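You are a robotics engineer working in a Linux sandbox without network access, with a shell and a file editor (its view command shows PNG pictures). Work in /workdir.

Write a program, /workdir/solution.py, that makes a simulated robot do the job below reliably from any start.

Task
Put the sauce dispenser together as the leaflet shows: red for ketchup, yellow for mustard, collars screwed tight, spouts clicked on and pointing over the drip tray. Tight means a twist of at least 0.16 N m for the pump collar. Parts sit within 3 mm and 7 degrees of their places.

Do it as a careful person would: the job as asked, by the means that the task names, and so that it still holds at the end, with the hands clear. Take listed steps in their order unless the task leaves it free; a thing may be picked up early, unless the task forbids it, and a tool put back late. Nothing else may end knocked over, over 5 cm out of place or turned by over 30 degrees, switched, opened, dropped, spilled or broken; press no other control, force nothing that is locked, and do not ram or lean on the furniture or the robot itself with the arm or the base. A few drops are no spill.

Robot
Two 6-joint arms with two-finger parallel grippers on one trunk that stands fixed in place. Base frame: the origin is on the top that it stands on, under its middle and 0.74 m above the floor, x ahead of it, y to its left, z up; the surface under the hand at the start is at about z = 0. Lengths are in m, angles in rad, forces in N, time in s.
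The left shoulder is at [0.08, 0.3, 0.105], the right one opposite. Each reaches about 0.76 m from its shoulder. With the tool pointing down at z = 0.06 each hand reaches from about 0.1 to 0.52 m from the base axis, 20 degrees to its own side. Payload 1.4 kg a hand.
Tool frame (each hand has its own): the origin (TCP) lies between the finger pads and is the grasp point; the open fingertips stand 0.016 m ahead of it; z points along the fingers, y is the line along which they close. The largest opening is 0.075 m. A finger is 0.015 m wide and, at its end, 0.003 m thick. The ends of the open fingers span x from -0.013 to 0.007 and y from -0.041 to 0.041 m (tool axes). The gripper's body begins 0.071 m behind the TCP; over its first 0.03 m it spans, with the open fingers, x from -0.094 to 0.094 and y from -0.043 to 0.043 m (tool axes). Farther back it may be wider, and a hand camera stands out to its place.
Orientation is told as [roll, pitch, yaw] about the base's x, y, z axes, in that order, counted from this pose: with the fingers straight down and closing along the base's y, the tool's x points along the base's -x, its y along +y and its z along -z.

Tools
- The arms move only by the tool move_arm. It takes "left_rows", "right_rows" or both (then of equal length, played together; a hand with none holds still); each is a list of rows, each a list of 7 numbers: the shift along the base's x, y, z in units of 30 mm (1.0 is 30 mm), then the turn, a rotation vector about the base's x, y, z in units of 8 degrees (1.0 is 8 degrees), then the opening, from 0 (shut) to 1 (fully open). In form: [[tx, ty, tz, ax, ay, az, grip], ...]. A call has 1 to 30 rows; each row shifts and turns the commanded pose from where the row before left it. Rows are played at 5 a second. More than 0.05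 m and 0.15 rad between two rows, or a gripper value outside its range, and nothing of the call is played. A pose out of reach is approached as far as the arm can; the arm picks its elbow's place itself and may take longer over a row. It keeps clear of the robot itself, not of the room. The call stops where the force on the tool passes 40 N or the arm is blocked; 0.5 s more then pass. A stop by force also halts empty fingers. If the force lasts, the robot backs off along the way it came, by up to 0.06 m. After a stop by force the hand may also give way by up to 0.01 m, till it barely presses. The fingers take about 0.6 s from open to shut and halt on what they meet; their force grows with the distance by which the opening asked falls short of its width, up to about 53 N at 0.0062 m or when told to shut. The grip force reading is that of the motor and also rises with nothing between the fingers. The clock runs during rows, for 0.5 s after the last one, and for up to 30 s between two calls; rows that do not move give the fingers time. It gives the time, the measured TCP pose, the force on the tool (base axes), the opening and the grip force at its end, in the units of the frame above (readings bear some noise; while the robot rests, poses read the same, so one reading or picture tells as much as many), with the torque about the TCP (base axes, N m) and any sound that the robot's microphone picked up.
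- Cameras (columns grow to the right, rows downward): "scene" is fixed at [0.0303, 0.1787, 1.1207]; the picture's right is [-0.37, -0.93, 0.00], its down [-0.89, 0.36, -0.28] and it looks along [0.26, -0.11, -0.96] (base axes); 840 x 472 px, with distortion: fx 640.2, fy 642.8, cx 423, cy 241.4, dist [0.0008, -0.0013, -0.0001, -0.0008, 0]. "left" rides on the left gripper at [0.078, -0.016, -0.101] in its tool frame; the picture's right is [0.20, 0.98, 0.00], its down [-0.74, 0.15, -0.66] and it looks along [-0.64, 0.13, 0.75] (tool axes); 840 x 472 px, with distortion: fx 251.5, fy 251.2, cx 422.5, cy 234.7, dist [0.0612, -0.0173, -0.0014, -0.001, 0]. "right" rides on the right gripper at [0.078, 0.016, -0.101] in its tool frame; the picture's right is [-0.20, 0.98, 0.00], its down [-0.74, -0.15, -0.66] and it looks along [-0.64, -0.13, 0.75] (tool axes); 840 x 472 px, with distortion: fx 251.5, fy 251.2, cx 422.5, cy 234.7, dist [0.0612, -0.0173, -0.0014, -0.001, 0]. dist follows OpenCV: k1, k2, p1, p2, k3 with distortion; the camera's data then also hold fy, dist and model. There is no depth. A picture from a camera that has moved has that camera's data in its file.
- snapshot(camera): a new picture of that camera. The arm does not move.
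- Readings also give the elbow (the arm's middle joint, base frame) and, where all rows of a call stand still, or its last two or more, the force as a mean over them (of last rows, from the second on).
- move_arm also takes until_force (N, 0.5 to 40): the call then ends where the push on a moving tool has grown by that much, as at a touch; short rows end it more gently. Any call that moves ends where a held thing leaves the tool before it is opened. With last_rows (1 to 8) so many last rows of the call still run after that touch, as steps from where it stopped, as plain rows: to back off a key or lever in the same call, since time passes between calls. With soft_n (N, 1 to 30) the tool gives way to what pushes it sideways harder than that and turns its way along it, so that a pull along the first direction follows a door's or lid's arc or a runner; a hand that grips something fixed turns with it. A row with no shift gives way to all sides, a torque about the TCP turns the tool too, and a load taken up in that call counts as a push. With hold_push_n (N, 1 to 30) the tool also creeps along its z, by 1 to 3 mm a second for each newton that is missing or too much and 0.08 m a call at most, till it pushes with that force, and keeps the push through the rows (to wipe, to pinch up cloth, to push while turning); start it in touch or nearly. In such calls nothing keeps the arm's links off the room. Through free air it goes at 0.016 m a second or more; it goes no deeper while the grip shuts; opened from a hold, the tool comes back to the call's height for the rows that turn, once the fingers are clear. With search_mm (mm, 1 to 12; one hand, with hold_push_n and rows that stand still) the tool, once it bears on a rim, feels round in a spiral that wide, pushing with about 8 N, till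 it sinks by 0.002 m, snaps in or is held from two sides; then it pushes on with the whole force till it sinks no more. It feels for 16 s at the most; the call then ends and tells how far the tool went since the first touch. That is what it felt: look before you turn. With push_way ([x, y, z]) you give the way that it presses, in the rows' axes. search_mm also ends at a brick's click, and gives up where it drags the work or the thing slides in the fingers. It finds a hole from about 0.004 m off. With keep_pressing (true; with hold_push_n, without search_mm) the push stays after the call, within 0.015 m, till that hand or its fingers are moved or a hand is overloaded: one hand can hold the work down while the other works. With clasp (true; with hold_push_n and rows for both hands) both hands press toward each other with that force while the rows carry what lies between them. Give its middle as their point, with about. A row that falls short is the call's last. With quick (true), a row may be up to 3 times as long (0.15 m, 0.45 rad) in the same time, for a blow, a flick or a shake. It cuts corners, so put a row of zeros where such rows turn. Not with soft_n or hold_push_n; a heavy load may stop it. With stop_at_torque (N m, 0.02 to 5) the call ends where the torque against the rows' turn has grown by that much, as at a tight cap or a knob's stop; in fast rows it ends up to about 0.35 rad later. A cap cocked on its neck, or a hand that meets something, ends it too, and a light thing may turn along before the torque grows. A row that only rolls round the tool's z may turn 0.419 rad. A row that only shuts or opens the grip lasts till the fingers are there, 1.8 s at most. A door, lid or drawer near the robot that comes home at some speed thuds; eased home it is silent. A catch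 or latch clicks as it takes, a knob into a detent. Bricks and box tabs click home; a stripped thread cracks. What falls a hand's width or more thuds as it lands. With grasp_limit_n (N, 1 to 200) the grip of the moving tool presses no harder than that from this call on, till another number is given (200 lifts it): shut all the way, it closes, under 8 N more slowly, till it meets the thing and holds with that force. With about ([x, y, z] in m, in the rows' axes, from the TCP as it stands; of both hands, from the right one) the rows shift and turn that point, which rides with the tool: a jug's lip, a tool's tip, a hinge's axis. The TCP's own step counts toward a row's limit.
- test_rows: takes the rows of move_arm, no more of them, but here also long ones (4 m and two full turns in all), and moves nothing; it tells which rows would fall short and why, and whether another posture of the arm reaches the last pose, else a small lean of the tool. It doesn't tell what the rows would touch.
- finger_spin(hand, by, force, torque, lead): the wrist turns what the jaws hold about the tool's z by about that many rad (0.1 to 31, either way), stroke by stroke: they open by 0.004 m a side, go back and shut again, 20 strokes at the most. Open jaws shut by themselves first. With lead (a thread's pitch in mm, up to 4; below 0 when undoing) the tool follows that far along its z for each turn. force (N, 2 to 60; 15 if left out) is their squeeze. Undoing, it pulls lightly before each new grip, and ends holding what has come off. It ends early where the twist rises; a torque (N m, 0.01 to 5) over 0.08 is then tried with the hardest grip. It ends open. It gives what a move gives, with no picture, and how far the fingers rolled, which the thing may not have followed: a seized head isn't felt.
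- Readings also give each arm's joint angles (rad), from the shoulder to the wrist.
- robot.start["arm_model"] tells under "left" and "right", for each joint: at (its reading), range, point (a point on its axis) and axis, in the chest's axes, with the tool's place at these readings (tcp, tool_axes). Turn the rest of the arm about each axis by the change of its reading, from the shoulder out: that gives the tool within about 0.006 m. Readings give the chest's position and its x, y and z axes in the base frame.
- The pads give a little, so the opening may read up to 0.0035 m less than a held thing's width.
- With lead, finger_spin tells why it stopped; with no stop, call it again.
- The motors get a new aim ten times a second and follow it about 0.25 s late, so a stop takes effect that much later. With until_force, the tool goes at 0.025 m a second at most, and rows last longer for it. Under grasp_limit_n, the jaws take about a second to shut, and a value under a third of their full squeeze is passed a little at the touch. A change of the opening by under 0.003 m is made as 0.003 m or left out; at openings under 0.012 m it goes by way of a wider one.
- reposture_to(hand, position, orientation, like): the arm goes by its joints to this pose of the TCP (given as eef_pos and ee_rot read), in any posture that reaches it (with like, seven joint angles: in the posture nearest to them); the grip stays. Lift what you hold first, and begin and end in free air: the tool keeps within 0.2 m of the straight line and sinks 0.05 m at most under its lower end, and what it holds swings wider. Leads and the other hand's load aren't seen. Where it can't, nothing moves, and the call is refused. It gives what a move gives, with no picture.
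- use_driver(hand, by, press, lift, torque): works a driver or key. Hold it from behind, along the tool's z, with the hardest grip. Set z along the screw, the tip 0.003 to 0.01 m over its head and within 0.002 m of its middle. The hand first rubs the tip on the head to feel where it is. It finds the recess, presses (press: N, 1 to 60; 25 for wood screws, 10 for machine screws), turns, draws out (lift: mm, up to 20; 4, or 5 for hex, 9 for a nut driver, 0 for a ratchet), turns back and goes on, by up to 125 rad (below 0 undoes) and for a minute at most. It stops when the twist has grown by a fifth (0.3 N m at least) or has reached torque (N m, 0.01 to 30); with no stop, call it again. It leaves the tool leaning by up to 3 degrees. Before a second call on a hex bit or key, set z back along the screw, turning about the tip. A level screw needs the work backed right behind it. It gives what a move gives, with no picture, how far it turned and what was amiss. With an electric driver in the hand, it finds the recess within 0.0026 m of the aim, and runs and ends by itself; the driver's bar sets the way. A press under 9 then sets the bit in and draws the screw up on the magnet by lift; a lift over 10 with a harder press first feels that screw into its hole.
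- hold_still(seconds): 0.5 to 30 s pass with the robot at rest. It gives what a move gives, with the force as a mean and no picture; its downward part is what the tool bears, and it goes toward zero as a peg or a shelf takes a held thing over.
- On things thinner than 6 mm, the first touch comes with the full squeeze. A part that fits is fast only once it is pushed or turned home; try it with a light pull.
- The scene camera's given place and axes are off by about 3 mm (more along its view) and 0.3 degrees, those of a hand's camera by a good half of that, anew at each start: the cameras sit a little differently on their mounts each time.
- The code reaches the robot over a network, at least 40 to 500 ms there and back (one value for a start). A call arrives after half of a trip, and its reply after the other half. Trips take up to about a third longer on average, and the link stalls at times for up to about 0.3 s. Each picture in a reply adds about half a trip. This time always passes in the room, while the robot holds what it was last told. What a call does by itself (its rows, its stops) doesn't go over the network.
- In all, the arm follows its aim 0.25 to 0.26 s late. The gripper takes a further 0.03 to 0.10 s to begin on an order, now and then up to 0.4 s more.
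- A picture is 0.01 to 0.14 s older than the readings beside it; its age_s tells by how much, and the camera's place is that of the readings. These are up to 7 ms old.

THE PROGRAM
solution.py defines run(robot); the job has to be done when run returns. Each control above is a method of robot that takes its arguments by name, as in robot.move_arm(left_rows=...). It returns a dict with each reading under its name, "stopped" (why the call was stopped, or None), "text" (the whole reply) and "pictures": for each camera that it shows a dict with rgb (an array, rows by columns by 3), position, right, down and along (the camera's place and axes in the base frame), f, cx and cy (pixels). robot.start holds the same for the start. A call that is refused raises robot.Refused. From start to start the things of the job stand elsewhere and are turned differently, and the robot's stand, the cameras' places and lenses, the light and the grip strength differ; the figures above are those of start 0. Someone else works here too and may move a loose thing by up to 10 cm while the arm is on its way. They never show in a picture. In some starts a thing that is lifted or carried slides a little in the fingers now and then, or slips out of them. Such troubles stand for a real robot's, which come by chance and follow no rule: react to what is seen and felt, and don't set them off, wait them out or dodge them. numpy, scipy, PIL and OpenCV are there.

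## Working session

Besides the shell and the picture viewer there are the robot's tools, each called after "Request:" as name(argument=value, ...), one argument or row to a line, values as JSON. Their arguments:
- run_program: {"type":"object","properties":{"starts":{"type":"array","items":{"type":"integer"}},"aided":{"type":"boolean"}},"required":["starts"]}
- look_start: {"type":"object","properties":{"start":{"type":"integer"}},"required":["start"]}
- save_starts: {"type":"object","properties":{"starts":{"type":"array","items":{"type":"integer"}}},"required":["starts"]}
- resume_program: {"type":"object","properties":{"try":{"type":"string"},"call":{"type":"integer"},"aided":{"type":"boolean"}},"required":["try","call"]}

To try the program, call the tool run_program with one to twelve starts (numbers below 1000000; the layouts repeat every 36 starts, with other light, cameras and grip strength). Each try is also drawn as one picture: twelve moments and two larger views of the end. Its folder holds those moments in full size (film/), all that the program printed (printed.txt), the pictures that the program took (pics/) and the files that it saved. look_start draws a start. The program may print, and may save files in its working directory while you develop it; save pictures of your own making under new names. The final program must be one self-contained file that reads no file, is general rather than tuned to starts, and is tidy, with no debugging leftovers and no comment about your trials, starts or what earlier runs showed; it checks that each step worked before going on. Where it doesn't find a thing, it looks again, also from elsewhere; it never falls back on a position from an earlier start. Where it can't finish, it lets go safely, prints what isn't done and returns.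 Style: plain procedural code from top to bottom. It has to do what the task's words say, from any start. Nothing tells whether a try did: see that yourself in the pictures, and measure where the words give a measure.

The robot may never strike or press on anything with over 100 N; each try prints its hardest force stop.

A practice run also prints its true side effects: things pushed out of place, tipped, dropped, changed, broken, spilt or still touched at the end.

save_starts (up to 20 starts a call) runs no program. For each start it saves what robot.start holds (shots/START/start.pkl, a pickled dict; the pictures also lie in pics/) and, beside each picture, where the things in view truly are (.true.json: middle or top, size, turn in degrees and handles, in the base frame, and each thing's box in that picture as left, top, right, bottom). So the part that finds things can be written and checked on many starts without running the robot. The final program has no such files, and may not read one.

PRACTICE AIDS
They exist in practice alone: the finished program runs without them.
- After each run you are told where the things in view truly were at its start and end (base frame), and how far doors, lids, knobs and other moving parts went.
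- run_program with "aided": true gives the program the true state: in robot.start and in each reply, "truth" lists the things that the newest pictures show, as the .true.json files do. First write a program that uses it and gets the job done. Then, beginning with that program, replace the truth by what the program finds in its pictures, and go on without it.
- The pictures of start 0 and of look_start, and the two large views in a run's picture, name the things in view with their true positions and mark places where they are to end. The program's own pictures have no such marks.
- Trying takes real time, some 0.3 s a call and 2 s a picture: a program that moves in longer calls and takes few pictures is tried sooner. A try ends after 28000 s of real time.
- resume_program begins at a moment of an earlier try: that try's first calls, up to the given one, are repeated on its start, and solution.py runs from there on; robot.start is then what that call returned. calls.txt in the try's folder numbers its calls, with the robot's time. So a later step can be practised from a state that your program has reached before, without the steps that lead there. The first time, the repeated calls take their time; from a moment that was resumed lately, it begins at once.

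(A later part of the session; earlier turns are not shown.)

```bash
cd /workdir && sed -n 1,400p src/j_handle.py
```

```text
# ---------------------------------------------------------------- picking up and setting down

class Setback(Exception):
    """Something didn't go as planned; the step is taken up again."""


def need(condition, trouble):
    if not condition:
        raise Setback(trouble)


def go_to(hand, tool):
    """Travels to a tool pose. What pictures told of the arm's error doesn't hold there."""
    S.slack[hand] = np.eye(4)
    take_readings(S.reply)
    arrived = travel(hand, joints_for(hand, tool))
    if S.held[hand]:
        need(holding(hand), f"the {S.held[hand].kind} slipped out of the fingers")
    need(arrived, "no free way for the arm")


def add_slack(view, correction):
    """Corrects where the picture's camera, and with it the hand, is believed to be."""
    hand = view.camera
    S.slack[hand], view.T = correction @ S.slack[hand], correction @ view.T
    if S.held[hand]:
        S.held[hand].T = correction @ S.held[hand].T


def see_loose(hand, thing, lift=1.5):
    """Finds the thing in the hand's picture. Gives how far from its supposed place it is.

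    lift: by how many mm the hand's height over the table is in doubt.
    """
    view = take_bearings(hand, "front") if on_dispenser(thing) else look(hand)
    find_nozzle(view, thing)
    before, floor = thing.T, lowest(thing)
    if on_dispenser(thing) and thing.kind != "ball":
        score = match = fit_near(view, thing, before, before, [3, 3, 3, 3, 3, 2 if thing.kind in HEADINGS else 0.01])
    else:
        mask_known([view], thing)
        middle, fits = middle_of(thing), []
        for angle in (0, np.pi) if lying(before) and thing.kind != "spring" else (0,):
            start = shift(*middle) @ turn("z", angle) @ shift(*-middle) @ before
            thing.T = climb([view], thing, start)
            fits.append((fit_resting(view, thing, start, lift) - 0.1 * bool(angle), thing.T))
        match, thing.T = max(fits, key=lambda fit: fit[0])
        score = evidence([view], thing, thing.T)[0]
        level = shift(z=floor - lowest(thing))
        add_slack(view, level)
        thing.T = level @ thing.T
    log("  loose", thing.kind, round(score, 2), round(match, 2), difference(thing.T, before)[:3] / MM, "err", terr(thing))  #DEV
    mark("loose", view)  #DEV
    if score + match < 0.45 or match < 0.3 and thing.kind not in SHINY:
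        S.ghosts.append((thing.kind, before[:3, 3]))
        lose(thing)
        raise Setback(f"the {thing.kind} is no longer where it was")
    return norm(thing.T[:3, 3] - before[:3, 3])


def holding(hand):
    return S.opening[hand] > max(PARTS[S.held[hand].kind].width - 5 * MM, 0.8 * MM)


def fit_held(view):
    """The pose near the believed one that lays the held part best over the picture, and how well it does."""
    thing, tool = S.held[view.camera], tool_now(view.camera)
    along = np.cross(tool[:3, 1], thing.T[:3, 2])
    grip = pose(tool[:3, 3], np.array([along, tool[:3, 1], np.cross(along, tool[:3, 1])]).T / [norm(along), 1, norm(along)])
    believed, fits = thing.T, []
    for drop in (0,) if thing.kind == "tray" else (0, 3, 6, 10):
        thing.T = shift(z=-drop * MM) @ believed
        motion, match = refit(view, [thing], grip, PARTS[thing.kind].slop, np.zeros(6), 0 if drop or thing.kind in SHINY else 0.5)
        fits.append((motion @ thing.T, match - bool(drop) * (0.15 if thing.kind in SHINY else 0.04)))
    thing.T = believed
    return max(fits, key=lambda fit: fit[1])


def check_held(view, just_lifted=False):
    """Measures how the part sits in the fingers. Later on, it counts as slid only if that fits the picture clearly better."""
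    thing, tool = S.held[view.camera], tool_now(view.camera)
    need(holding(view.camera), f"the {thing.kind} slipped out of the fingers")
    find_nozzle(view, thing)
    thing.in_hand, before = inv(tool) @ thing.T, refine(view, [thing], tool, [0.3] * 6, reaches=(2, 2))[1]
    for gain in (-1 if just_lifted else 0.1, 0.04, 0.04):
        T, match = fit_held(view)
        D.held = f"held {before:.2f} {match:.2f} {difference(T @ inv(thing.in_hand), tool) / [MM, MM, MM, DEG, DEG, DEG]}" if gain != 0.04 else D.held  #DEV
        if match < before + gain:
            break
        log("    slid?", round(before, 2), round(match, 2), difference(T, thing.T) / [MM, MM, MM, DEG, DEG, DEG]) if gain > 0 else mark("held", view)  #DEV
        thing.T, thing.in_hand, before = T, inv(tool) @ T, match
    need(before > 0.3, f"the {thing.kind} doesn't sit in the fingers as it should")


def touch_table(hand):
    """Feels for the table with the fingertips, and corrects the hand's believed height by it."""
    tips = np.vstack([(FINGER_HULLS[0][:4] + [0, S.opening[hand] / 2, 0]) * [1, side, 1] for side in (-1, 1)])

    def height():
        return apply(tool_now(hand), tips)[:, 2].min()

    D.sunk = []  #DEV
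    if not sink(hand, lambda: height() < -8 * MM) and height() < 5 * MM:
        log("  touched", D.sunk, round(height() / MM, 1), "slack", round(S.slack[hand][2, 3] / MM, 1))  #DEV
        S.slack[hand] = shift(z=-height()) @ S.slack[hand]


def squeezed(hand, thing, hold):
    """The thing's pose in the tool's frame once the pads have centred it and laid it flat."""
    in_hand = inv(tool_now(hand)) @ thing.T
    grip = shift(*(in_hand @ hold)[:3, 3])
    twist = np.cross((in_hand @ hold)[:3, 1], [0, 1, 0]) * (thing.kind != "ball")
    twist -= in_hand[:3, 2] * (twist @ in_hand[:3, 2]) * (thing.kind != "tray")
    return nudged(grip, np.r_[0, -grip[1, 3], 0, twist]) @ inv(grip) @ in_hand


def lift_clear(hand):
    """Lifts what the hand holds off the table, or out of its place in the dispenser."""
    thing = S.held[hand]
    rise = approach_height(thing.kind) - thing.T[2, 3] if lowest(thing) > 20 * MM else 0
    return glide(hand, shift(z=max(rise, LIFT)) @ tool_now(hand))


def close_in(hand, goal):
    """Brings the open hand to the goal or, if something such as the table holds it up, to just over the goal."""
    for rise in np.array([0, 2.5, 5]) * MM:
        miss = settle(hand, shift(z=rise) @ goal)
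        log("  miss", difference(goal, tool_now(hand))[:3] / MM)  #DEV
        if miss < 4 * MM:
            return True
        glide(hand, shift(z=16 * MM) @ goal)
    return False


def pick(plan):
    """Takes the thing and lifts it. Its frame is then the one that it is to have at the plan's goal."""
    hand, thing, how = plan.hand, plan.thing, PARTS[plan.thing.kind]
    hold, S.plan = inv(thing.T) @ plan.take, plan
    log("PICK", thing.kind, hand, round(plan.cost, 2), "tilt", round(np.arccos(-plan.take[2, 2]) / DEG), round(np.arccos(-plan.put[2, 2]) / DEG), "at", thing.T[:2, 3], "to", plan.goal[:3, 3], "lying" * int(lying(thing.T)))  #DEV
    make_way(hand, plan.take, plan.put)
    set_grip(hand, opening_at(hand, thing, plan.take))
    away = inv(plan.take) @ stand_off(hand, plan.take, thing)
    go_to(hand, plan.take @ away)
    need(see_loose(hand, thing) < 20 * MM, f"the {thing.kind} has been moved")
    settle(hand, thing.T @ hold @ away, 4 * MM)
    need(glide(hand, thing.T @ hold @ shift(*away[:3, 3] / 15), 7 * MM), f"the hand can't get to the {thing.kind}")
    feel = thing.kind in SHINY and (thing.T @ hold)[2, 3] < 24 * MM and lowest(thing) < 3.5 * MM
    if feel:
        touch_table(hand)
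    need(see_loose(hand, thing, 0.01 if feel else 1.5) < 12 * MM, f"the {thing.kind} has been moved")
    deeper = 3 * MM * (thing.kind == "ball" and not feel)
    need(close_in(hand, shift(z=-deeper) @ thing.T @ hold), f"the hand can't get to the {thing.kind}")
    set_grip(hand, 0, how.force)
    thing.in_hand, thing.state, S.held[hand] = squeezed(hand, thing, hold), "held", thing
    by_wide_end = thing.kind == "collar" and hold[2, 2] > 0.3
    need(holding(hand) and S.opening[hand] < how.width + (14 if by_wide_end else 4) * MM, f"the fingers missed the {thing.kind}")
    lift_clear(hand)
    need(holding(hand), f"the {thing.kind} slipped out of the fingers")
    if thing.kind != "ball":
        check_held(look(hand), just_lifted=True)
    log("  lifted", round(S.opening[hand] / MM, 1), D.held, "err", terr(thing))  #DEV
    thing.in_hand = thing.in_hand @ hold @ inv(plan.put) @ plan.goal
    take_readings(S.reply)


def sink(hand, done, steps=10):
    """Lets the hand down by the shoulder alone, a little at a time. True once done(), False if it meets something."""
    resync(hand)
    command, lever, stalls = S.q[hand] + DROOP, -jacobian(hand, np.zeros(3))[2, 1], 0
    for _ in range(steps):
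        if done() or stalls == 2:
            break
        before = tool_now(hand)[2, 3]
        command[1] = S.q[hand][1] + DROOP[1] + FRICTION[1] + 0.011 + 0.008 * stalls
        moved = send(hand, [command] * 2) and before - tool_now(hand)[2, 3] > lever * (0.003 + 0.003 * stalls)
        stalls = 0 if moved else stalls + 1 if S.synced[hand] else 2
        D.sunk.append(round(float(tool_now(hand)[2, 3] / MM), 1))  #DEV
    reached = done()
    relax(hand)
    return reached


def back_off(hand):
    return glide(hand, stand_off(hand, tool_now(hand))) or glide(hand, shift(z=BACK_OFF) @ tool_now(hand))


def let_go(hand):
    thing = S.held[hand]
    opening = opening_at(hand, thing, tool_now(hand))
    set_grip(hand, opening)
    thing.state, S.held[hand] = "loose", None
    if S.opening[hand] < opening - 5 * MM:  # the fingertips are caught in a hole
        log("  caught", S.opening[hand], opening)  #DEV
        set_grip(hand, max(S.opening[hand] - 5 * MM, PARTS[thing.kind].width + 2 * MM))
        glide(hand, shift(z=15 * MM) @ tool_now(hand))
    back_off(hand)


def set_down(hand, spot):
    thing = S.held[hand]
    go_to(hand, shift(z=LIFT) @ spot @ inv(thing.in_hand))
    if thing.kind != "ball":
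        check_held(look(hand))
    over = shift(z=7 * MM) @ spot @ inv(thing.in_hand)
    glide(hand, over)
    settle(hand, over, 2 * MM)
    D.sunk = []  #DEV
    sink(hand, lambda: lowest(thing) < -8 * MM)
    log("  set down", D.sunk, thing.T[:3, 3])  #DEV
    let_go(hand)
    thing.T = nudged(spot, difference(thing.T, spot) * [1, 1, 0, 0, 0, 1])


def put_aside(hand):
    """Sets what the hand holds down on the table, as it is held."""
    thing = S.held[hand]
    lift_clear(hand)
    ways = [(*ways_to_hold(hand, thing, spot, LIFT, inv(thing.in_hand)[None]), spot) for spot in free_spots(thing)]
    need(ways, f"no room to set the {thing.kind} down")
    cost, tool, spot = min(ways, key=lambda way: way[0][0])
    need(np.isfinite(cost[0]), f"no room to set the {thing.kind} down")
    thing.in_hand = inv(tool[0]) @ spot
    set_down(hand, spot)


def drag_nearer(thing):
    """Presses the shut fingertips on the top of a thing that is too far off to grasp, and draws it toward the arm."""
    hand = min(SIDE, key=lambda hand: norm(middle_of(thing) - base_of(hand)))
    out, tip = middle_of(thing) - base_of(hand), np.array([0, 0, 16 * MM])
    outward = turn("z", np.arctan2(out[1], out[0]))
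    short, tilt, roll = np.reshape(np.meshgrid([0, 6, 12, 18], np.arange(30, 80, 3), np.arange(-90, 91, 15)), (3, -1))
    holds = outward @ shift(x=-short * MM) @ turn("y", -tilt * DEG) @ DOWN @ turn("z", roll * DEG) @ shift(*-tip)

    def top():
        return shift(*middle_of(thing)[:2], apply(thing.T, POINTS[thing.kind])[:, 2].max())

    cost = sum(strain(hand, shift(z=z) @ top() @ holds, 0, thing) for z in (0, LIFT)) + 0.2 * short + 0.03 * tilt
    need(np.isfinite(cost.min()) and norm(out) > 0.5, f"no hand can reach the {thing.kind}")
    hold = holds[cost.argmin()]
    log("DRAG", thing.kind, hand, cost.min(), short[cost.argmin()], tilt[cost.argmin()], roll[cost.argmin()])  #DEV
    make_way(hand, top() @ hold)
    set_grip(hand, 0, 12)
    go_to(hand, shift(z=LIFT) @ top() @ hold)
    need(see_loose(hand, thing) < 20 * MM, f"the {thing.kind} has been moved")
    settle(hand, shift(z=8 * MM) @ top() @ hold, 2 * MM)
    D.sunk = []  #DEV
    need(not sink(hand, lambda: (tool_now(hand) @ inv(hold))[2, 3] < top()[2, 3] - 12 * MM), f"the fingers missed the {thing.kind}")
    log("  on top", D.sunk, difference(tool_now(hand) @ inv(hold), top())[:3] / MM)  #DEV
    pulls = outward @ turn("z", np.array([0, 20, -20, 40, -40]) * DEG) @ shift(x=-0.11)
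    pull = max(pulls[:, :3, 3], key=lambda pull: gap_to_things(middle_of(thing) + np.outer([0.5, 1], pull), RADIUS[thing.kind], thing).min())
    path = line_to(hand, shift(*pull) @ tool_now(hand), 5 * MM)
    need(path is not None, f"no hand can reach the {thing.kind}")
    send(hand, leading(hand, path) + push_command(hand, tip, 3))
    log("  dragged", S.reply[hand + "_force"], brief(truth_of(thing)))  #DEV
    glide(hand, shift(z=LIFT) @ tool_now(hand))
    thing.T = shift(*pull) @ thing.T


# ---------------------------------------------------------------- fitting a part

def seat_of(kind, place):
    return PLACES[place] @ shift(z=PARTS[kind].seat)


def over_place(place, height):
    """The pose of the part that is being fitted, with its foot at that height."""
    return S.dispenser.T @ PLACES[place] @ shift(z=height) @ S.plan.aside


def fitted(kind, place):
    return next((t for t in S.things if t.state == "fitted" and t.kind == kind and t.place == place), None)


def past_held(view):
    """The picture without the pixels at and near what its hand holds."""
    thing, mask = S.held[view.camera], view.robot.astype(np.uint8)
    for pixels in silhouettes(view, thing.kind, thing.T) if thing else []:
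        paint(mask, pixels)
    return SimpleNamespace(**{**vars(view), "robot": cv2.dilate(mask, np.ones((5, 5))) > 0})


def take_bearings(hand, place, but=None):
    """Looks, and corrects the hand's believed pose by the dispenser in the picture."""
    view = look(hand)
    frame = S.dispenser.T @ PLACES[place] @ shift(z=0.1 * (place != "front"))
    undo = inv(S.slack[hand])
    add_slack(view, undo)
    marks = [S.dispenser] + [t for t in S.things if t.state == "fitted" and t.kind in ("barrel", "collar") and t is not but]
    motion, match = refit(past_held(view), marks, frame, [4, 4, 3, 0.5, 0.5, 0.7], difference(undo @ frame, frame))
    add_slack(view, inv(motion))
    D.bear = f"bear {match:.2f} {difference(motion @ frame, frame) / [MM, MM, MM, DEG, DEG, DEG]}"  #DEV
    if match < 0.45:
        mark("nobearing", view)  #DEV
        log(D.bear)  #DEV
        S.slack[hand] = np.eye(4)
        lose(S.dispenser)
        raise Setback("the dispenser is no longer where it was")
    return view


def find_rod(view, place):
    """Measures how the plunger leans in its barrel."""
    plunger, upright = fitted("plunger", place), S.dispenser.T @ seat_of("plunger", place)
    plunger.T = upright
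    fit_near(view, plunger, upright, upright, [0.6, 0.6, 0.3, 1.5, 1.5, 0.01], 0.4)
    plunger.seat = inv(S.dispenser.T) @ plunger.T
    log("  rod", (apply(plunger.T, np.array([0, 0, 0.08])) - apply(upright, np.array([0, 0, 0.08])))[:2] / MM, truth_of(plunger) and truth_of(plunger)["tilt"])  #DEV


def mouth_of(kind, place):
    """The pose in which a part just meets its place: over the barrel's bore, or over the top of the rod."""
    mouth = over_place(place, PARTS[kind].entry)
    if kind in ("collar", "spout"):
        mouth[:2, 3] = apply(fitted("plunger", place).T, POINTS["plunger"].max(0) * [0, 0, 1])[:2]
    return mouth


def sinking_slope(hand):
    """The way that the held part's foot takes when the shoulder alone moves, for each unit of height."""
    arc = jacobian(hand, S.held[hand].in_hand[:3, 3])[:3, 1]
    return arc / arc[2]


def line_up(hand, place, goal, capture):
    """Brings the held part to a little over the goal, from where the shoulder alone will take it there."""
    thing = S.held[hand]
    tilt, spin = {"tray": (0.03, 0.06), "spout": (0.015, 0.03)}.get(thing.kind, (0.015, 0.003))
    within = np.clip(0.35 * capture, 0.45 * MM, 1 * MM)

    def state():
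        slope, weights = sinking_slope(hand), np.diag([1, 1, 0.2, tilt, tilt, spin])
        weights[:2, 2] = -slope[:2]
        over = shift(*slope * 4.5 * MM) @ goal
        error = weights @ difference(over, thing.T)
        return over, weights, max(norm(error[:2]) / within, norm(error[2:]) / (0.9 * MM))

    trims = 0  #DEV
    for looks in range(8):
        view = take_bearings(hand, place)
        if thing.kind not in SHINY:
            check_held(view)
        if state()[2] < 1 + 0.1 * looks:
            break
        S.synced[hand] &= looks % 3 != 2
        for _ in range(4):
            over, weights, miss = state()
            if miss < 0.9:
                break
            trims += 1  #DEV
            if norm(over[:3, 3] - thing.T[:3, 3]) > 8 * MM:
                glide(hand, over @ inv(thing.in_hand))
            else:
                trim(hand, over @ inv(thing.in_hand), thing.in_hand[:3, 3], weights)
    mark("hover", view)  #DEV
    log("  lined", looks, trims, round(state()[2], 1), D.bear, D.held, "rel", rel_err(thing))  #DEV
    need(holding(hand), f"the {thing.kind} slipped out of the fingers")
    need(state()[2] < 3, f"the {thing.kind} can't be lined up")


def search(hand, width):
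    """Feels round in a spiral till the held part sinks into its hole."""
    take_readings(S.robot.move_arm(**{hand + "_rows": [[0.0] * 6 + [S.grip[hand]]] * 5}, hold_push_n=5, search_mm=width, push_way=[0, 0, -1]))
    S.command, S.synced = dict(S.q), dict.fromkeys(SIDE, False)


def come_down(hand, place, goal, capture):
    """Takes the held part straight over the goal and lines it up there."""
    thing = S.held[hand]
    if thing.kind == "collar":
        settle(hand, shift(z=thing.T[2, 3] - goal[2, 3]) @ goal @ inv(thing.in_hand), 3 * MM)
    glide(hand, shift(z=9 * MM) @ goal @ inv(thing.in_hand))
    line_up(hand, place, goal, capture)


def enter(hand, place, view, mouth, depth, capture):
    """Feels the held part into the mouth. Each miss narrows down how wrong the pictures are, and so the next aim."""
    thing = S.held[hand]
    random, spring = np.random.default_rng(len(S.failed)), thing.kind == "spring"
    ray = (mouth[:3, 3] - view.T[:3, 3]) / norm(mouth[:3, 3] - view.T[:3, 3])
    across, along = 0.7 + 0.3 * len(S.failed), 2.5 if spring else 1.3
    errors = (across * random.standard_t(4, (1500, 3)) + along * random.standard_t(4, (1500, 1)) * ray) * MM
    odds, aim = np.ones(len(errors)), np.zeros(3)

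    def inside():
        return thing.T[2, 3] < mouth[2, 3] + aim[2] - depth

    for misses in range(9):
        log("  high", D.bear, D.held, "rel", rel_err(thing), "aim", aim / MM)  #DEV
        come_down(hand, place, shift(*aim) @ mouth, capture)
        D.sunk = []  #DEV
        above, slope = thing.T[:3, 3] - mouth[:3, 3], sinking_slope(hand)
        entered = sink(hand, inside)
        met = above + slope * (thing.T[2, 3] - mouth[2, 3] - above[2])
        log("  sunk", entered, D.sunk, (thing.T[:3, 3] - mouth[:3, 3]) / MM, met / MM)  #DEV
        if not entered and capture < 1.2 * MM and (misses > 3 or not spring):  # a search may twist a spring in the fingers
            search(hand, 4)
            entered = inside() and norm(thing.T[:2, 3] - mouth[:2, 3]) < 9 * MM
            log("  searched", entered, (thing.T[:3, 3] - mouth[:3, 3]) / MM, rel_err(thing))  #DEV
```

```bash
cd /workdir && sed -n 401,740p src/j_handle.py
```

```text
        if entered:
            return aim * [1, 1, 0]
        true = met + errors
        odds *= (0.1 + ramp(norm(true[:, :2], axis=1) / capture, 0.6, 1.2)) / (1 + ((true[:, 2] + 0.5 * MM) / (1.2 * MM)) ** 2) ** 2
        chances = (norm(errors[:300, None, :2] - errors[:, :2], axis=2) < capture) @ odds
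        aim = -np.r_[errors[chances.argmax(), :2], odds @ errors[:, 2] / odds.sum()]
        glide(hand, shift(z=16 * MM) @ tool_now(hand))
        check_held(take_bearings(hand, place))
    raise Setback(f"the {thing.kind} won't go into its place")


def lower(hand, goal):
    """Lowers the held part to the goal in short steps. Gives how far above it the part is stopped."""
    thing = S.held[hand]
    for _ in range(12):
        height = thing.T[2, 3] - goal[2, 3]
        step = min(height, 12 * MM)
        if height < 1.5 * MM:
            break
        glide(hand, shift(z=height - step) @ goal @ inv(thing.in_hand), 5 * MM)
        if thing.T[2, 3] - goal[2, 3] > height - 0.3 * step:
            break
    log("  lowered", (thing.T[:3, 3] - goal[:3, 3]) / MM, S.reply[hand + "_force"])  #DEV
    return thing.T[2, 3] - goal[2, 3]


def push_command(hand, point, force):
    """The change of the joint commands that makes a point of the tool push down with the force."""
    return -force * jacobian(hand, point)[2] / STIFFNESS


def lay_in(hand, place):
    """Dips the tray's corner by the fingers into the recess, and lays the tray down from there, feeling for the walls.

    It is in once walls stop it at both ends.
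    """
    tray, recess = S.held[hand], S.dispenser.T @ PLACES[place]
    outward = np.array([np.sign(inv(tray.in_hand)[0, 3]), -1, 1]) * MM
    corner = shift(*POINTS["tray"].max(0) * outward * [1, 1, 0] / MM)

    def at(spot, pitch, roll):
        """The tray's pose with the corner so many mm toward the near wall, toward the front and over the table."""
        slant = turn("y", np.sign(outward[0]) * pitch * DEG) @ turn("x", roll * DEG)
        return recess @ shift(*spot * outward) @ corner @ slant @ inv(corner)

    def spot_now():
        return (inv(recess @ corner) @ tray.T @ corner)[:3, 3] / outward

    def move(spot, *slant):
        glide(hand, at(spot, *slant) @ inv(tray.in_hand), 3 * MM)
        log("  slid", np.round(spot, 1), slant, spot_now().round(1), (difference(inv(recess) @ tray.T, np.eye(4))[3:] / DEG).round(1), S.reply[hand + "_force"])  #DEV

    def slide(spot, axis, end, *slant):
        """Slides the corner along an axis toward the end. Gives where a wall stops it, if one does."""
        spot, step = list(spot), np.copysign(5, end - spot[axis])
        for spot[axis] in np.arange(spot[axis], end, step):
            move(spot, *slant)
            if (spot[axis] - spot_now()[axis]) / step > 1.8:
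                return spot_now()[axis]
        return None

    rolls = np.array([12, 9, 6])
    roll = max(rolls[np.isfinite(strain(hand, at([0, 3, 5], 5, rolls) @ inv(tray.in_hand), 0, tray))], default=3)
    for x, y in ([-9, -4], [-16, -7], [-16, -1]):
        come_down(hand, place, at([x, y, PARTS["tray"].entry / MM], 5, roll), PARTS["tray"].capture)
        D.sunk = []  #DEV
        sink(hand, lambda: spot_now()[2] < -4)
        mark("slid", look(hand)), log("  touch", D.sunk, spot_now().round(1), rel_err(tray), brief(truth_of(tray)))  #DEV
        floor = spot_now()[2] - 1.5
        near = slide([x, y, floor], 0, 28, 5, roll)
        front = near and slide([near - 3.5, y, floor], 1, 22, -2, roll)
        far = front and slide([near - 3.5, front, floor], 0, near - 26, -2.5, 0)
        log("  walls", near, front, far)  #DEV
        if far and near - far < 12:
            return move([(near + far) / 2, front - 3, floor], 0, 0)
        glide(hand, shift(z=25 * MM) @ tool_now(hand))
        check_held(take_bearings(hand, place))
    raise Setback("the tray won't go into its recess")


def lean_back(hand, seat, in_hand):
    """Leans a fitted spout back before it is let go: its weight rights the rod from there, but not from a lean to the front."""
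    for _ in range(2):
        glide(hand, seat @ shift(y=3 * MM) @ turn("x", -3 * DEG) @ inv(in_hand), 4 * MM)
    log("  leant", difference(tool_now(hand) @ in_hand, seat) / [MM, MM, MM, DEG, DEG, DEG], S.reply[hand + "_force"])  #DEV


def click_on(hand, place):
    """Presses the spout straight down, harder and harder, till it clicks."""
    spout, snaps = S.held[hand], S.snaps
    for force in (3, 6, 9, 12, 15, 18, 21, 25, 29):
        resync(hand)
        goal = joints_for(hand, over_place(place, spout.T[2, 3] - 3 * MM) @ inv(spout.in_hand))
        send(hand, leading(hand, [goal]) + push_command(hand, spout.in_hand[:3, 3], force))
        log("  press", force, S.reply[hand + "_force"], round(spout.T[2, 3] / MM, 1), (difference(spout.T, over_place(place, 0))[[0, 1, 3, 4]] / [MM, MM, DEG, DEG]).round(1))  #DEV
        if S.snaps > snaps:
            break
    relax(hand)
    need(S.snaps > snaps, "the spout doesn't click on")
    lean_back(hand, over_place(place, PARTS["spout"].seat), spout.in_hand)


def check_dropped(hand, thing, place):
    """Looks, if need be from elsewhere, whether the barrel stands with a free mouth after a part was dropped into it."""
    barrel = fitted("barrel", place)
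    for view in islice(chain([take_bearings(hand, place)], views_onto(barrel)), 5):
        match = refine(view, [barrel], barrel.T, [0.5] * 6, reaches=(2, 2))[1]
        log("  mouth", round(match, 2), D.bear)  #DEV
        mark("seated", view)  #DEV
        if match > 0.4:
            return
    lose(thing)
    raise Setback(f"the {thing.kind} didn't drop into the barrel")


def check_seated(hand, thing, place):
    """Looks whether the part that was let go is in its place."""
    view = take_bearings(hand, place)
    thing.T = over_place(place, PARTS[thing.kind].seat + 9 * MM * (thing.kind == "collar"))
    find_nozzle(view, thing)
    start, (tilt, most) = thing.T, {"collar": (5, 6), "tray": (1, 6)}.get(thing.kind, (2, 4))
    match = fit_near(view, thing, start, start, [1.5, 1.5, 3, tilt, tilt, 2 if thing.kind in HEADINGS else 0.01])
    off = difference(thing.T, start)
    log("  seated", round(match, 2), off / [MM, MM, MM, DEG, DEG, DEG], D.bear, brief(truth_of(thing)))  #DEV
    mark("seated", view)  #DEV
    rise = (apply(thing.T, POINTS[thing.kind]) - apply(start, POINTS[thing.kind]))[:, 2].max()
    need(match > 0.4 and norm(off[:2]) < 4 * MM and rise < most * MM, f"the {thing.kind} isn't in its place")


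def fit(hand, place):
    thing = S.held[hand]
    how = PARTS[thing.kind]
    go_to(hand, over_place(place, approach_height(thing.kind)) @ inv(thing.in_hand))
    view = take_bearings(hand, place)
    if thing.kind != "ball":
        check_held(view)
    if thing.kind == "collar":
        find_rod(view, place)
    mark("high", view)  #DEV
    if thing.kind == "tray":
        lay_in(hand, place)
    elif thing.kind == "ball":
        come_down(hand, place, over_place(place, how.entry), how.capture)
    else:
        aim = enter(hand, place, view, mouth_of(thing.kind, place), 6.5 * MM, how.capture)
        if thing.kind == "collar":
            aim = enter(hand, place, view, over_place(place, BARREL_MOUTH), 5 * MM, 0.8 * MM)
        need(lower(hand, shift(*aim) @ over_place(place, how.release)) < 8 * MM, f"the {thing.kind} jams")
    if thing.kind == "spout":
        click_on(hand, place)
    let_go(hand)
    if thing.kind in SHINY:
        thing.T = over_place(place, how.seat)
        check_dropped(hand, thing, place)
    else:
        check_seated(hand, thing, place)
    if thing.kind != "collar":
        thing.T = over_place(place, how.seat)
    thing.state, thing.place, thing.seat = "fitted", place, inv(S.dispenser.T) @ thing.T


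# ---------------------------------------------------------------- screwing a collar down

SCREW_OPENING, PITCH = 68 * MM, 3 * MM


def plan_strokes(collar, place):
    """The hand, the hold and the angles about the neck that give a long stroke."""
    angles, best = np.arange(-360, 360, 5) * DEG, None
    low, high = (S.dispenser.T @ seat_of("collar", place) @ shift(z=z) @ turn("z", angles[:72]) for z in (0, 11 * MM))
    for hand in SIDE:
        for hold in PARTS["collar"].holds[::2]:
            cost = np.max([strain(hand, tools, SCREW_OPENING, collar) for tools in (low @ hold, high @ hold)], axis=0)
            cost = np.tile(cost, 2)
            for count in (25, 21, 17, 13, 9, 6):
                worst = np.lib.stride_tricks.sliding_window_view(cost, count).max(1)
                total = worst.min() + 25 / count + 0.5 * np.arccos(-hold[2, 2]) ** 2
                if np.isfinite(total) and (best is None or total < best.cost):
                    best = SimpleNamespace(cost=total, hand=hand, hold=hold, angles=angles[worst.argmin():][:count])
    need(best, "no hand can turn the collar")
    return best


def is_tight(hand, hold, idle):
    """Twists the collar with the full grip. True if it resists well beyond the idle torque of a free stroke."""
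    set_grip(hand, 0)
    for _ in range(5):
        before = tool_now(hand)
        neck = shift(*(before @ inv(hold))[:3, 3])
        resync(hand)
        if not send(hand, leading(hand, joints_for(hand, neck @ turn("z", [-0.055]) @ inv(neck) @ before))):
            break
        gave, twist = -difference(tool_now(hand), before)[5], S.reply[hand + "_torque"][2]
        log("  twist", round(gave, 3), twist, idle)  #DEV
        if twist > max(idle, 0.1) + 0.3:
            return True
        if gave > 0.04 and twist < idle + 0.1:
            break
    return False


def screw_down(place):
    """Turns the collar clockwise in strokes. The light grip is a clutch: it slips rather than strip the thread."""
    collar = fitted("collar", place)
    plan = plan_strokes(collar, place)
    hand, angles = plan.hand, plan.angles
    log("SCREW", hand, round(np.arccos(-plan.hold[2, 2]) / DEG), angles[[0, -1]] / DEG, round(plan.cost, 2))  #DEV
    seat = S.dispenser.T @ seat_of("collar", place)

    def upright():
        return shift(z=max(collar.T[2, 3] - seat[2, 3], 0)) @ seat

    def tools(angles):
        return upright() @ turn("z", angles) @ plan.hold

    def measure():
        view, before = take_bearings(hand, place, collar), collar.T
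        match = fit_near(view, collar, upright(), upright(), [0.5, 0.5, 2, 1, 1, 0.01])
        mark("screw", view)  #DEV
        log("  collar", round(match, 2), round((collar.T[2, 3] - seat[2, 3]) / MM, 1), D.bear[:9], brief(truth_of(collar)))  #DEV
        collar.T = collar.T if match > 0.35 else before
        collar.seat = inv(S.dispenser.T) @ collar.T
        need(match > 0.35, "the collar can't be seen on its neck")
        find_rod(view, place)
        return collar.T[2, 3] - seat[2, 3]

    make_way(hand, *tools(angles))
    set_grip(hand, SCREW_OPENING)
    half = len(angles) // 2
    go_to(hand, stand_off(hand, tools(angles[half]), collar))
    measure()
    need(glide(hand, tools(angles[half])), "the hand can't get to the collar")
    back, smooth, tight, idle = angles[half:], True, False, []
    for stroke in range(int(2000 * DEG / np.ptp(angles))):
        follow(hand, joints_for(hand, tools(back[1::2])))
        if stroke % 3 == 0:
            settle(hand, tools(angles[-1]), 3 * MM)
            measure()
        settle(hand, tools(angles[-1]), 1.5 * MM)
        set_grip(hand, 0, 12)
        need(abs(S.opening[hand] - PARTS["collar"].width) < 5 * MM, "the fingers missed the collar")
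        if not smooth or collar.T[2, 3] - seat[2, 3] < 2.5 * MM:
            tight = is_tight(hand, plan.hold, np.median(idle or 0.1))
            if tight:
                break
            set_grip(hand, 0, 12)
        resync(hand)
        smooth = send(hand, leading(hand, joints_for(hand, tools(angles[-2::-1]))) + push_command(hand, np.zeros(3), 3))
        idle.append(S.reply[hand + "_torque"][2])
        smooth = smooth and idle[-1] < 0.2
        log("  stroke", round(S.reply[hand + "_grasp_force"], 1), S.reply[hand + "_torque"], S.reply[hand + "_force"])  #DEV
        relax(hand)
        set_grip(hand, SCREW_OPENING)
        collar.T, back = shift(z=-PITCH * np.ptp(angles) / (2 * np.pi)) @ collar.T, angles
    relax(hand)
    set_grip(hand, SCREW_OPENING)
    follow(hand, joints_for(hand, tools(angles[-2:half - 1:-1] if tight else angles[1:half + 1])))
    back_off(hand)
    need(tight and measure() < 4 * MM, "the collar isn't screwed down tight")
    collar.T, collar.seat = seat, seat_of("collar", place)


# ---------------------------------------------------------------- aiming a spout

def views_onto(part):
    """Pictures that may show a fitted part, with bearings taken: the scene camera's, then the hands' from place after place."""
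    for hand in SIDE:
        park(hand)
    view = look("scene")
    motion, match = refine(view, [S.dispenser], S.dispenser.T, [3, 3, 0.1, 0.1, 0.1, 2])
    if match > 0.45:
        view.T = inv(motion) @ view.T
        yield view
    for hand in sorted(SIDE, key=lambda hand: abs(norm(part.T[:3, 3] - base_of(hand)) - 0.45)):
        S.slack[hand] = np.eye(4)
        for q in lookouts(hand, middle_of(part)):
            if travel(hand, q):
                yield take_bearings(hand, part.place)
        park(hand)


def measure_aim(spout):
    """By what angle a fitted spout is turned from pointing straight over the tray."""
    seat = S.dispenser.T @ seat_of("spout", spout.place)
    for view in views_onto(spout):
        before = spout.T
        seen = find_nozzle(view, spout) > 0.3 and fit_near(view, spout, spout.T, spout.T, [1.5, 1.5, 1, 0.5, 0.5, 4]) > 0.55
        angle, spout.T = heading(inv(seat) @ spout.T), before
        log("  aim", view.camera, seen, round(angle / DEG, 1), brief(truth_of(spout)), brief(truth_of(S.dispenser))), mark("aim", view)  #DEV
        if seen:
            spout.T, spout.seat = seat @ turn("z", angle), seat_of("spout", spout.place) @ turn("z", angle)
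            return angle
    raise Setback("the spout can't be seen on its rod")


def turn_spout(spout, angle):
    """Turns a fitted spout by the angle, or as far as a hand can in one hold."""
    take, plans = options(spout, spout.T, 0), []
    for most in (30, 20, 12, 6):
        goal = spout.T @ turn("z", np.clip(angle, -most * DEG, most * DEG))
        plans.append(cheapest(spout, take, options(spout, goal, 0), goal))
        plans[-1].cost += 10 * max(abs(angle) - most * DEG, 0)
    plan = S.plan = min(plans, key=lambda plan: plan.cost)
    need(np.isfinite(plan.cost), "no hand can turn the spout")
    hand, opening = plan.hand, opening_at(plan.hand, spout, plan.take)
    log("TURN", hand, round(plan.cost, 2), round(np.arccos(-plan.take[2, 2]) / DEG), round(angle / DEG, 1), round(heading(inv(spout.T) @ plan.goal) / DEG))  #DEV
    make_way(hand, plan.take, plan.put)
    set_grip(hand, opening)
    go_to(hand, stand_off(hand, plan.take, spout))
    for _ in range(2):
        take_bearings(hand, spout.place)
        miss = settle(hand, plan.take)
    need(miss < 3.5 * MM, "the hand can't get to the spout")
    set_grip(hand, 0, 25)
    glide(hand, plan.put, 4 * MM)
    settle(hand, plan.put, tries=2)
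    log("  turned", difference(tool_now(hand), plan.put) / [MM, MM, MM, DEG, DEG, DEG], S.reply[hand + "_force"], S.reply[hand + "_torque"])  #DEV
    lean_back(hand, plan.goal, inv(plan.put) @ plan.goal)
    set_grip(hand, opening)
    spout.T = plan.goal
    back_off(hand)


def aim_spouts():
    """Turns the fitted spouts on their rods till they point over the tray."""
    spouts = [thing for thing in S.things if thing.state == "fitted" and thing.kind == "spout"]
    for _ in range(8):
        angle, spout = max(((measure_aim(spout), spout) for spout in spouts), key=lambda aim: abs(aim[0]))
        if abs(angle) < 3.5 * DEG:
            return
        turn_spout(spout, -angle)
    raise Setback("a spout doesn't point over the tray")
```

```bash
cd /workdir && cat src/k_job.py; cat dev.py
```

```text
# ---------------------------------------------------------------- the job

STEPS = [("tray", "front")] + [(kind, place) for kind in ("barrel", "ball", "spring", "plunger", "collar", "spout")
                               for place in ("red", "yellow")]


def still_missing():
    return [thing for thing in S.missing if thing.kind != "rest"]


def scene_views():
    """Pictures of the scene camera with the arms parked in two ways, so that they hide nothing in both."""
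    views = []
    for swing in (-0.15, 1.0):
        for hand in SIDE:
            park(hand, (swing, swing + 0.3, swing - 0.3))
        views.append(look("scene"))
        mark("scene", views[-1])  #DEV
    return views


def look_around(views):
    """Looks all round both arms with the hand cameras till nothing is missing."""
    for swing in (0, -0.8, 0.8, -1.6, 1.6, -2.2):
        for hand in SIDE:
            if still_missing() and park(OTHER[hand]):
                stations = [q for out in (0.28, 0.18) for q in lookout(hand, swing * SIDE[hand], out, 0.25, 20)]
                views += pictures_from(hand, stations, 1)
                mark("around", views[-1])  #DEV
                update_map(views)


def map_afresh(views, things):
    """Looks again for the given things, now that the cameras' places are better known, and for all that is missing."""
    for thing in largest_first(things):
        lose(thing, may_lie=False)
        look_for(views, thing)
    update_map(views)
    map_room(views)
    log("MAP", [(t.kind, terr(t)) for t in S.things if terr(t) is None or norm(terr(t)[:2]) > 7], "missing", [t.kind for t in S.missing])  #DEV


def survey():
    """Maps the table and calibrates the arms: roughly from afar, then well from near the dispenser."""
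    views = [view_of("scene", S.robot.start["pictures"]["scene"])]
    for hand in SIDE:
        travel(hand, np.r_[S.q[hand][0], TUCKED[1:]])
    views += scene_views()
    map_afresh(views, [])
    calibrate(views, panorama)
    map_afresh(views, loose())
    if not loose("dispenser"):
        look_around(views)
    need(loose("dispenser"), "the dispenser is nowhere to be seen")
    calibrate(views, lambda hand: lookouts(hand, middle_of(S.dispenser)))
    map_afresh(views, loose("ball") + loose("spring"))
    look_around(views)
    map_room(views)
    for view in views:  #DEV
        mark("survey", view)  #DEV


def find_again():
    """Looks for what has gone missing: from above, from near where it was last seen, and all round."""
    views = scene_views()
    for thing in still_missing():
        place = middle_of(thing) * [1, 1, 0]
        hand = min(SIDE, key=lambda hand: abs(norm(place - base_of(hand)) - 0.35))
        if thing.may_lie and park(OTHER[hand]):
            views += pictures_from(hand, lookouts(hand, place), 3)
    update_map(views)
    for view in views[2:]:  #DEV
        mark("again", view)  #DEV
    look_around(views)
    for thing in S.missing:
        thing.sought = True
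    return views


def parts_for(kind, place):
    return [thing for thing in loose(kind) if thing.colour in (None, place)]


def look_harder(views, kind, place):
    """Seeks a part in each picture by itself, as pictures that disagree blur a small thing; at last also where it was ruled out."""
    for ghosts in (S.ghosts, []):
        S.ghosts = ghosts
        for some in (views, views[:2], *([view] for view in views)):
            for thing in [thing for thing in S.missing if thing.kind == kind and thing.colour in (None, place)][:1]:
                look_for(some, thing)
            if parts_for(kind, place):
                return


def bring(kind, place):
    """Picks up a part for the place, by way of a spot on the table if need be. Gives the hand that has it."""
    for _ in range(4):
        views = [look("scene")]
        forget_moved(views)
        if any(thing.kind in (kind, "dispenser") or not thing.sought for thing in still_missing()):
            views = find_again()
        if not parts_for(kind, place):
            look_harder(views, kind, place)
        need(parts_for(kind, place), f"the {kind} is nowhere to be seen")
        need(loose("dispenser"), "the dispenser is nowhere to be seen")
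        S.slack = {hand: np.eye(4) for hand in SIDE}
        plan = plan_move(parts_for(kind, place), place)
        if not np.isfinite(plan.cost):
            attempt(drag_nearer, plan.thing)
            lose(plan.thing)
            continue
        pick(plan)
        if plan.direct:
            return plan.hand
        set_down(plan.hand, plan.goal)
    raise Setback(f"no hand can bring the {kind} to its place")


def recover():
    """Leaves both hands empty and clear of things."""
    for hand in SIDE:
        thing = S.held[hand]
        if thing and holding(hand):
            attempt(put_aside, hand)
        if S.held[hand]:
            let_go(hand)
            lose(thing)
        elif clearance(hand, S.q[hand][None], S.opening[hand])[0] < 15 * MM:
            set_grip(hand, S.opening[hand] + 15 * MM * (S.grip[hand] == 0))
            back_off(hand)


def attempt(action, *arguments):
    """True if the action gets done."""
    try:
        action(*arguments)
        return True
    except (Setback, S.robot.Refused, np.linalg.LinAlgError) as trouble:
        print("Setback:", trouble)
        log("SETBACK", trouble)  #DEV
        return False


def do_step(kind, place):
    if not fitted(kind, place):
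        fit(bring(kind, place), place)
    if kind == "collar":
        screw_down(place)
    if kind == "spout":
        aim_spouts()


def carry_out(kind, place):
    """Does one step. After a setback it is tried again, by preference with another hold."""
    S.failed = []
    for _ in range(8):
        S.plan = None
        if attempt(do_step, kind, place):
            log("DONE", kind, place)  #DEV
            return True
        S.failed += [S.plan] if S.plan else []
        attempt(recover)
    return False


def run(robot):
    begin(robot)
    steps = list(STEPS)
    if attempt(survey):
        checkpoint(steps)  #DEV
        while steps and carry_out(*steps[0]):
            steps.pop(0)
            checkpoint(steps)  #DEV
    for hand in SIDE:
        park(hand)
    print("Not done: " + ", ".join(f"{kind} ({place})" for kind, place in steps) if steps else "The dispenser is put together.")


# ================================================================ DEV
import sys as _sys, pickle as _pickle, copy as _copy, time as _time, traceback as _tb, os as _os
np.set_printoptions(precision=3, suppress=True, linewidth=200)
D = SimpleNamespace(held='', bear='', sunk=[], points=[], cands=[], found=lambda t, f: log('  found', t.kind, t.colour, np.round(sorted([x[0] for x in f])[::-1][:4], 2), t.T[:2, 3], 'err', terr(t)), calls=[], truth={}, out=None, views=[], n=0, t0=_time.process_time())
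KIND = {'sauce dispenser': 'dispenser', 'drip tray': 'tray', 'pump barrel': 'barrel', 'valve ball': 'ball', 'pump spring': 'spring',
        'pump plunger': 'plunger', 'pump collar': 'collar', 'pump spout': 'spout', 'ball rest': 'rest'}


def log(*a):
    print(f"[{D.n} {getattr(S, 'reply', {}).get('time', 0):.0f}s]", *a, file=D.out or _sys.stdout, flush=True)


class Rec:
    def __init__(self, robot):
        self.r, self.start, self.Refused = robot, robot.start, robot.Refused
        D.calls.append(('start', {}, robot.start))
        D.truth = robot.start.get('truth')

    def __getattr__(self, name):
        def call(**kw):
            try:
                r = getattr(self.r, name)(**kw)
            except self.Refused as e:
                log('REFUSED', name, e); D.calls.append((name, kw, str(e)))
                raise
            D.n += 1
            std = ('time', 'left_', 'right_', 'chest', 'stops so far', 'left joints', 'right joints', 'truth')
            note = ' | '.join(l for l in r['text'].split('\n') if not l.startswith(std))
            if name != 'snapshot' and (note or r['stopped']):
                log('  NOTE', name, r['stopped'], note[:400])
            if r.get('truth') and name == 'snapshot':
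                D.truth = r['truth']
            slim = dict(r)
            if r.get('pictures'):
                slim['pictures'] = {c: {k: (v if k != 'rgb' else D.n) for k, v in p.items()} for c, p in r['pictures'].items()}
            D.calls.append((name, kw, slim))
            return r
        return call


def true_things(truth=None):
    out = []
    for t in truth or D.truth or []:
        if t['name'] in KIND:
            k = KIND[t['name']]
            T = shift(*t['centre'][:2], t['foot_top_z'][0]) @ turn('z', t['yaw'] * DEG)
            out.append((k, T @ shift(y=0.035) if k == 'spout' else T, t))
    return out


def truth_of(thing):
    c = [(norm(np.array(t['centre']) - middle_of(thing)), T, t) for k, T, t in true_things() if k == thing.kind]
    return min(c, key=lambda x: x[0])[2] if c else None


def brief(t):
    return t and (t['name'], t['centre'], t['yaw'], t['tilt'], t['foot_top_z'])


def mark(tag, view):
    """Keeps the program's belief at a picture, for drawing it later."""
    D.views.append(dict(tag=tag, n=view.n, camera=view.camera, T=view.T.copy(), f=view.f, centre=view.centre, dist=view.dist,
                        things=_copy.deepcopy(S.things), q=dict(S.q), opening=dict(S.opening), calibration=dict(S.calibration),
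                        robot=np.packbits(view.robot), truth=D.truth, grip=dict(S.grip), held={h: bool(t) for h, t in S.held.items()},
                        extra={k: _copy.deepcopy(getattr(S, k)) for k in ('scene_error', 'slack')}))


def terr(thing):
    t = truth_of(thing)
    if not t:
        return None
    e = (middle_of(thing) - t['centre']) / MM
    if thing.kind in HEADINGS:
        period = 360 if thing.kind in ('spout', 'dispenser') else 180
        e = np.r_[e, (heading(thing.T) / DEG - t['yaw'] + period / 2) % period - period / 2]
    return e.round(1)


def rel_err(thing):
    e, d = terr(thing), terr(S.dispenser)
    return None if e is None or d is None else ((e[:3] - d[:3]).round(1), truth_of(thing)['tilt'])


def checkpoint(steps):
    state = {k: v for k, v in vars(S).items() if k not in ('robot', 'reply')}
    state['room'] = np.packbits(S.room == 0)
    D.points.append((D.n, list(steps), _copy.deepcopy(state)))
    dump()


def dump():
    _pickle.dump(dict(calls=D.calls, views=D.views, points=D.points, first=getattr(D, 'first', None)), open('log.pkl', 'wb'))


_run = run


def run(robot):
    D.out = open('dbg.txt', 'w')
    robot = Rec(robot)
    try:
        if RESUME:
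            resumed(robot, *RESUME)
        else:
            _run(robot)
    except Exception:
        log(_tb.format_exc())
        print(_tb.format_exc()[-600:])
    log('cpu', round(_time.process_time() - D.t0), 'rss', __import__('resource').getrusage(0).ru_maxrss // 1000)
    dump()


def resume(robot, run, n):
    """Takes up the state that an earlier try had at its checkpoint at call n."""
    lg = _pickle.load(open(f'/workdir/runs/{run}/log.pkl', 'rb'))
    D.first = lg.get('first') or lg['calls'][0][2]
    at, steps, state = [p for p in lg['points'] if p[0] <= n][-1]
    S.failed = []
    vars(S).update(state)
    for t in S.things + S.missing:
        vars(t).setdefault('sought', False)
    set_room(np.unpackbits(state['room']).reshape(MAP_SIZE) > 0)
    D.n, S.robot = n, robot
    take_readings(robot.start)
    if at != n:
        S.command, S.synced = dict(S.q), dict.fromkeys(SIDE, False)
        S.grip = {h: S.opening[h] / FULL_OPENING for h in SIDE}
    return steps


def resumed(robot, run, n, then=None):
    steps = resume(robot, run, n)
    if then:
        return globals()[then](steps)
    while steps and carry_out(*steps[0]):
        steps.pop(0)
        checkpoint(steps)
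    for hand in SIDE:
        park(hand)
    print('left', steps)
```

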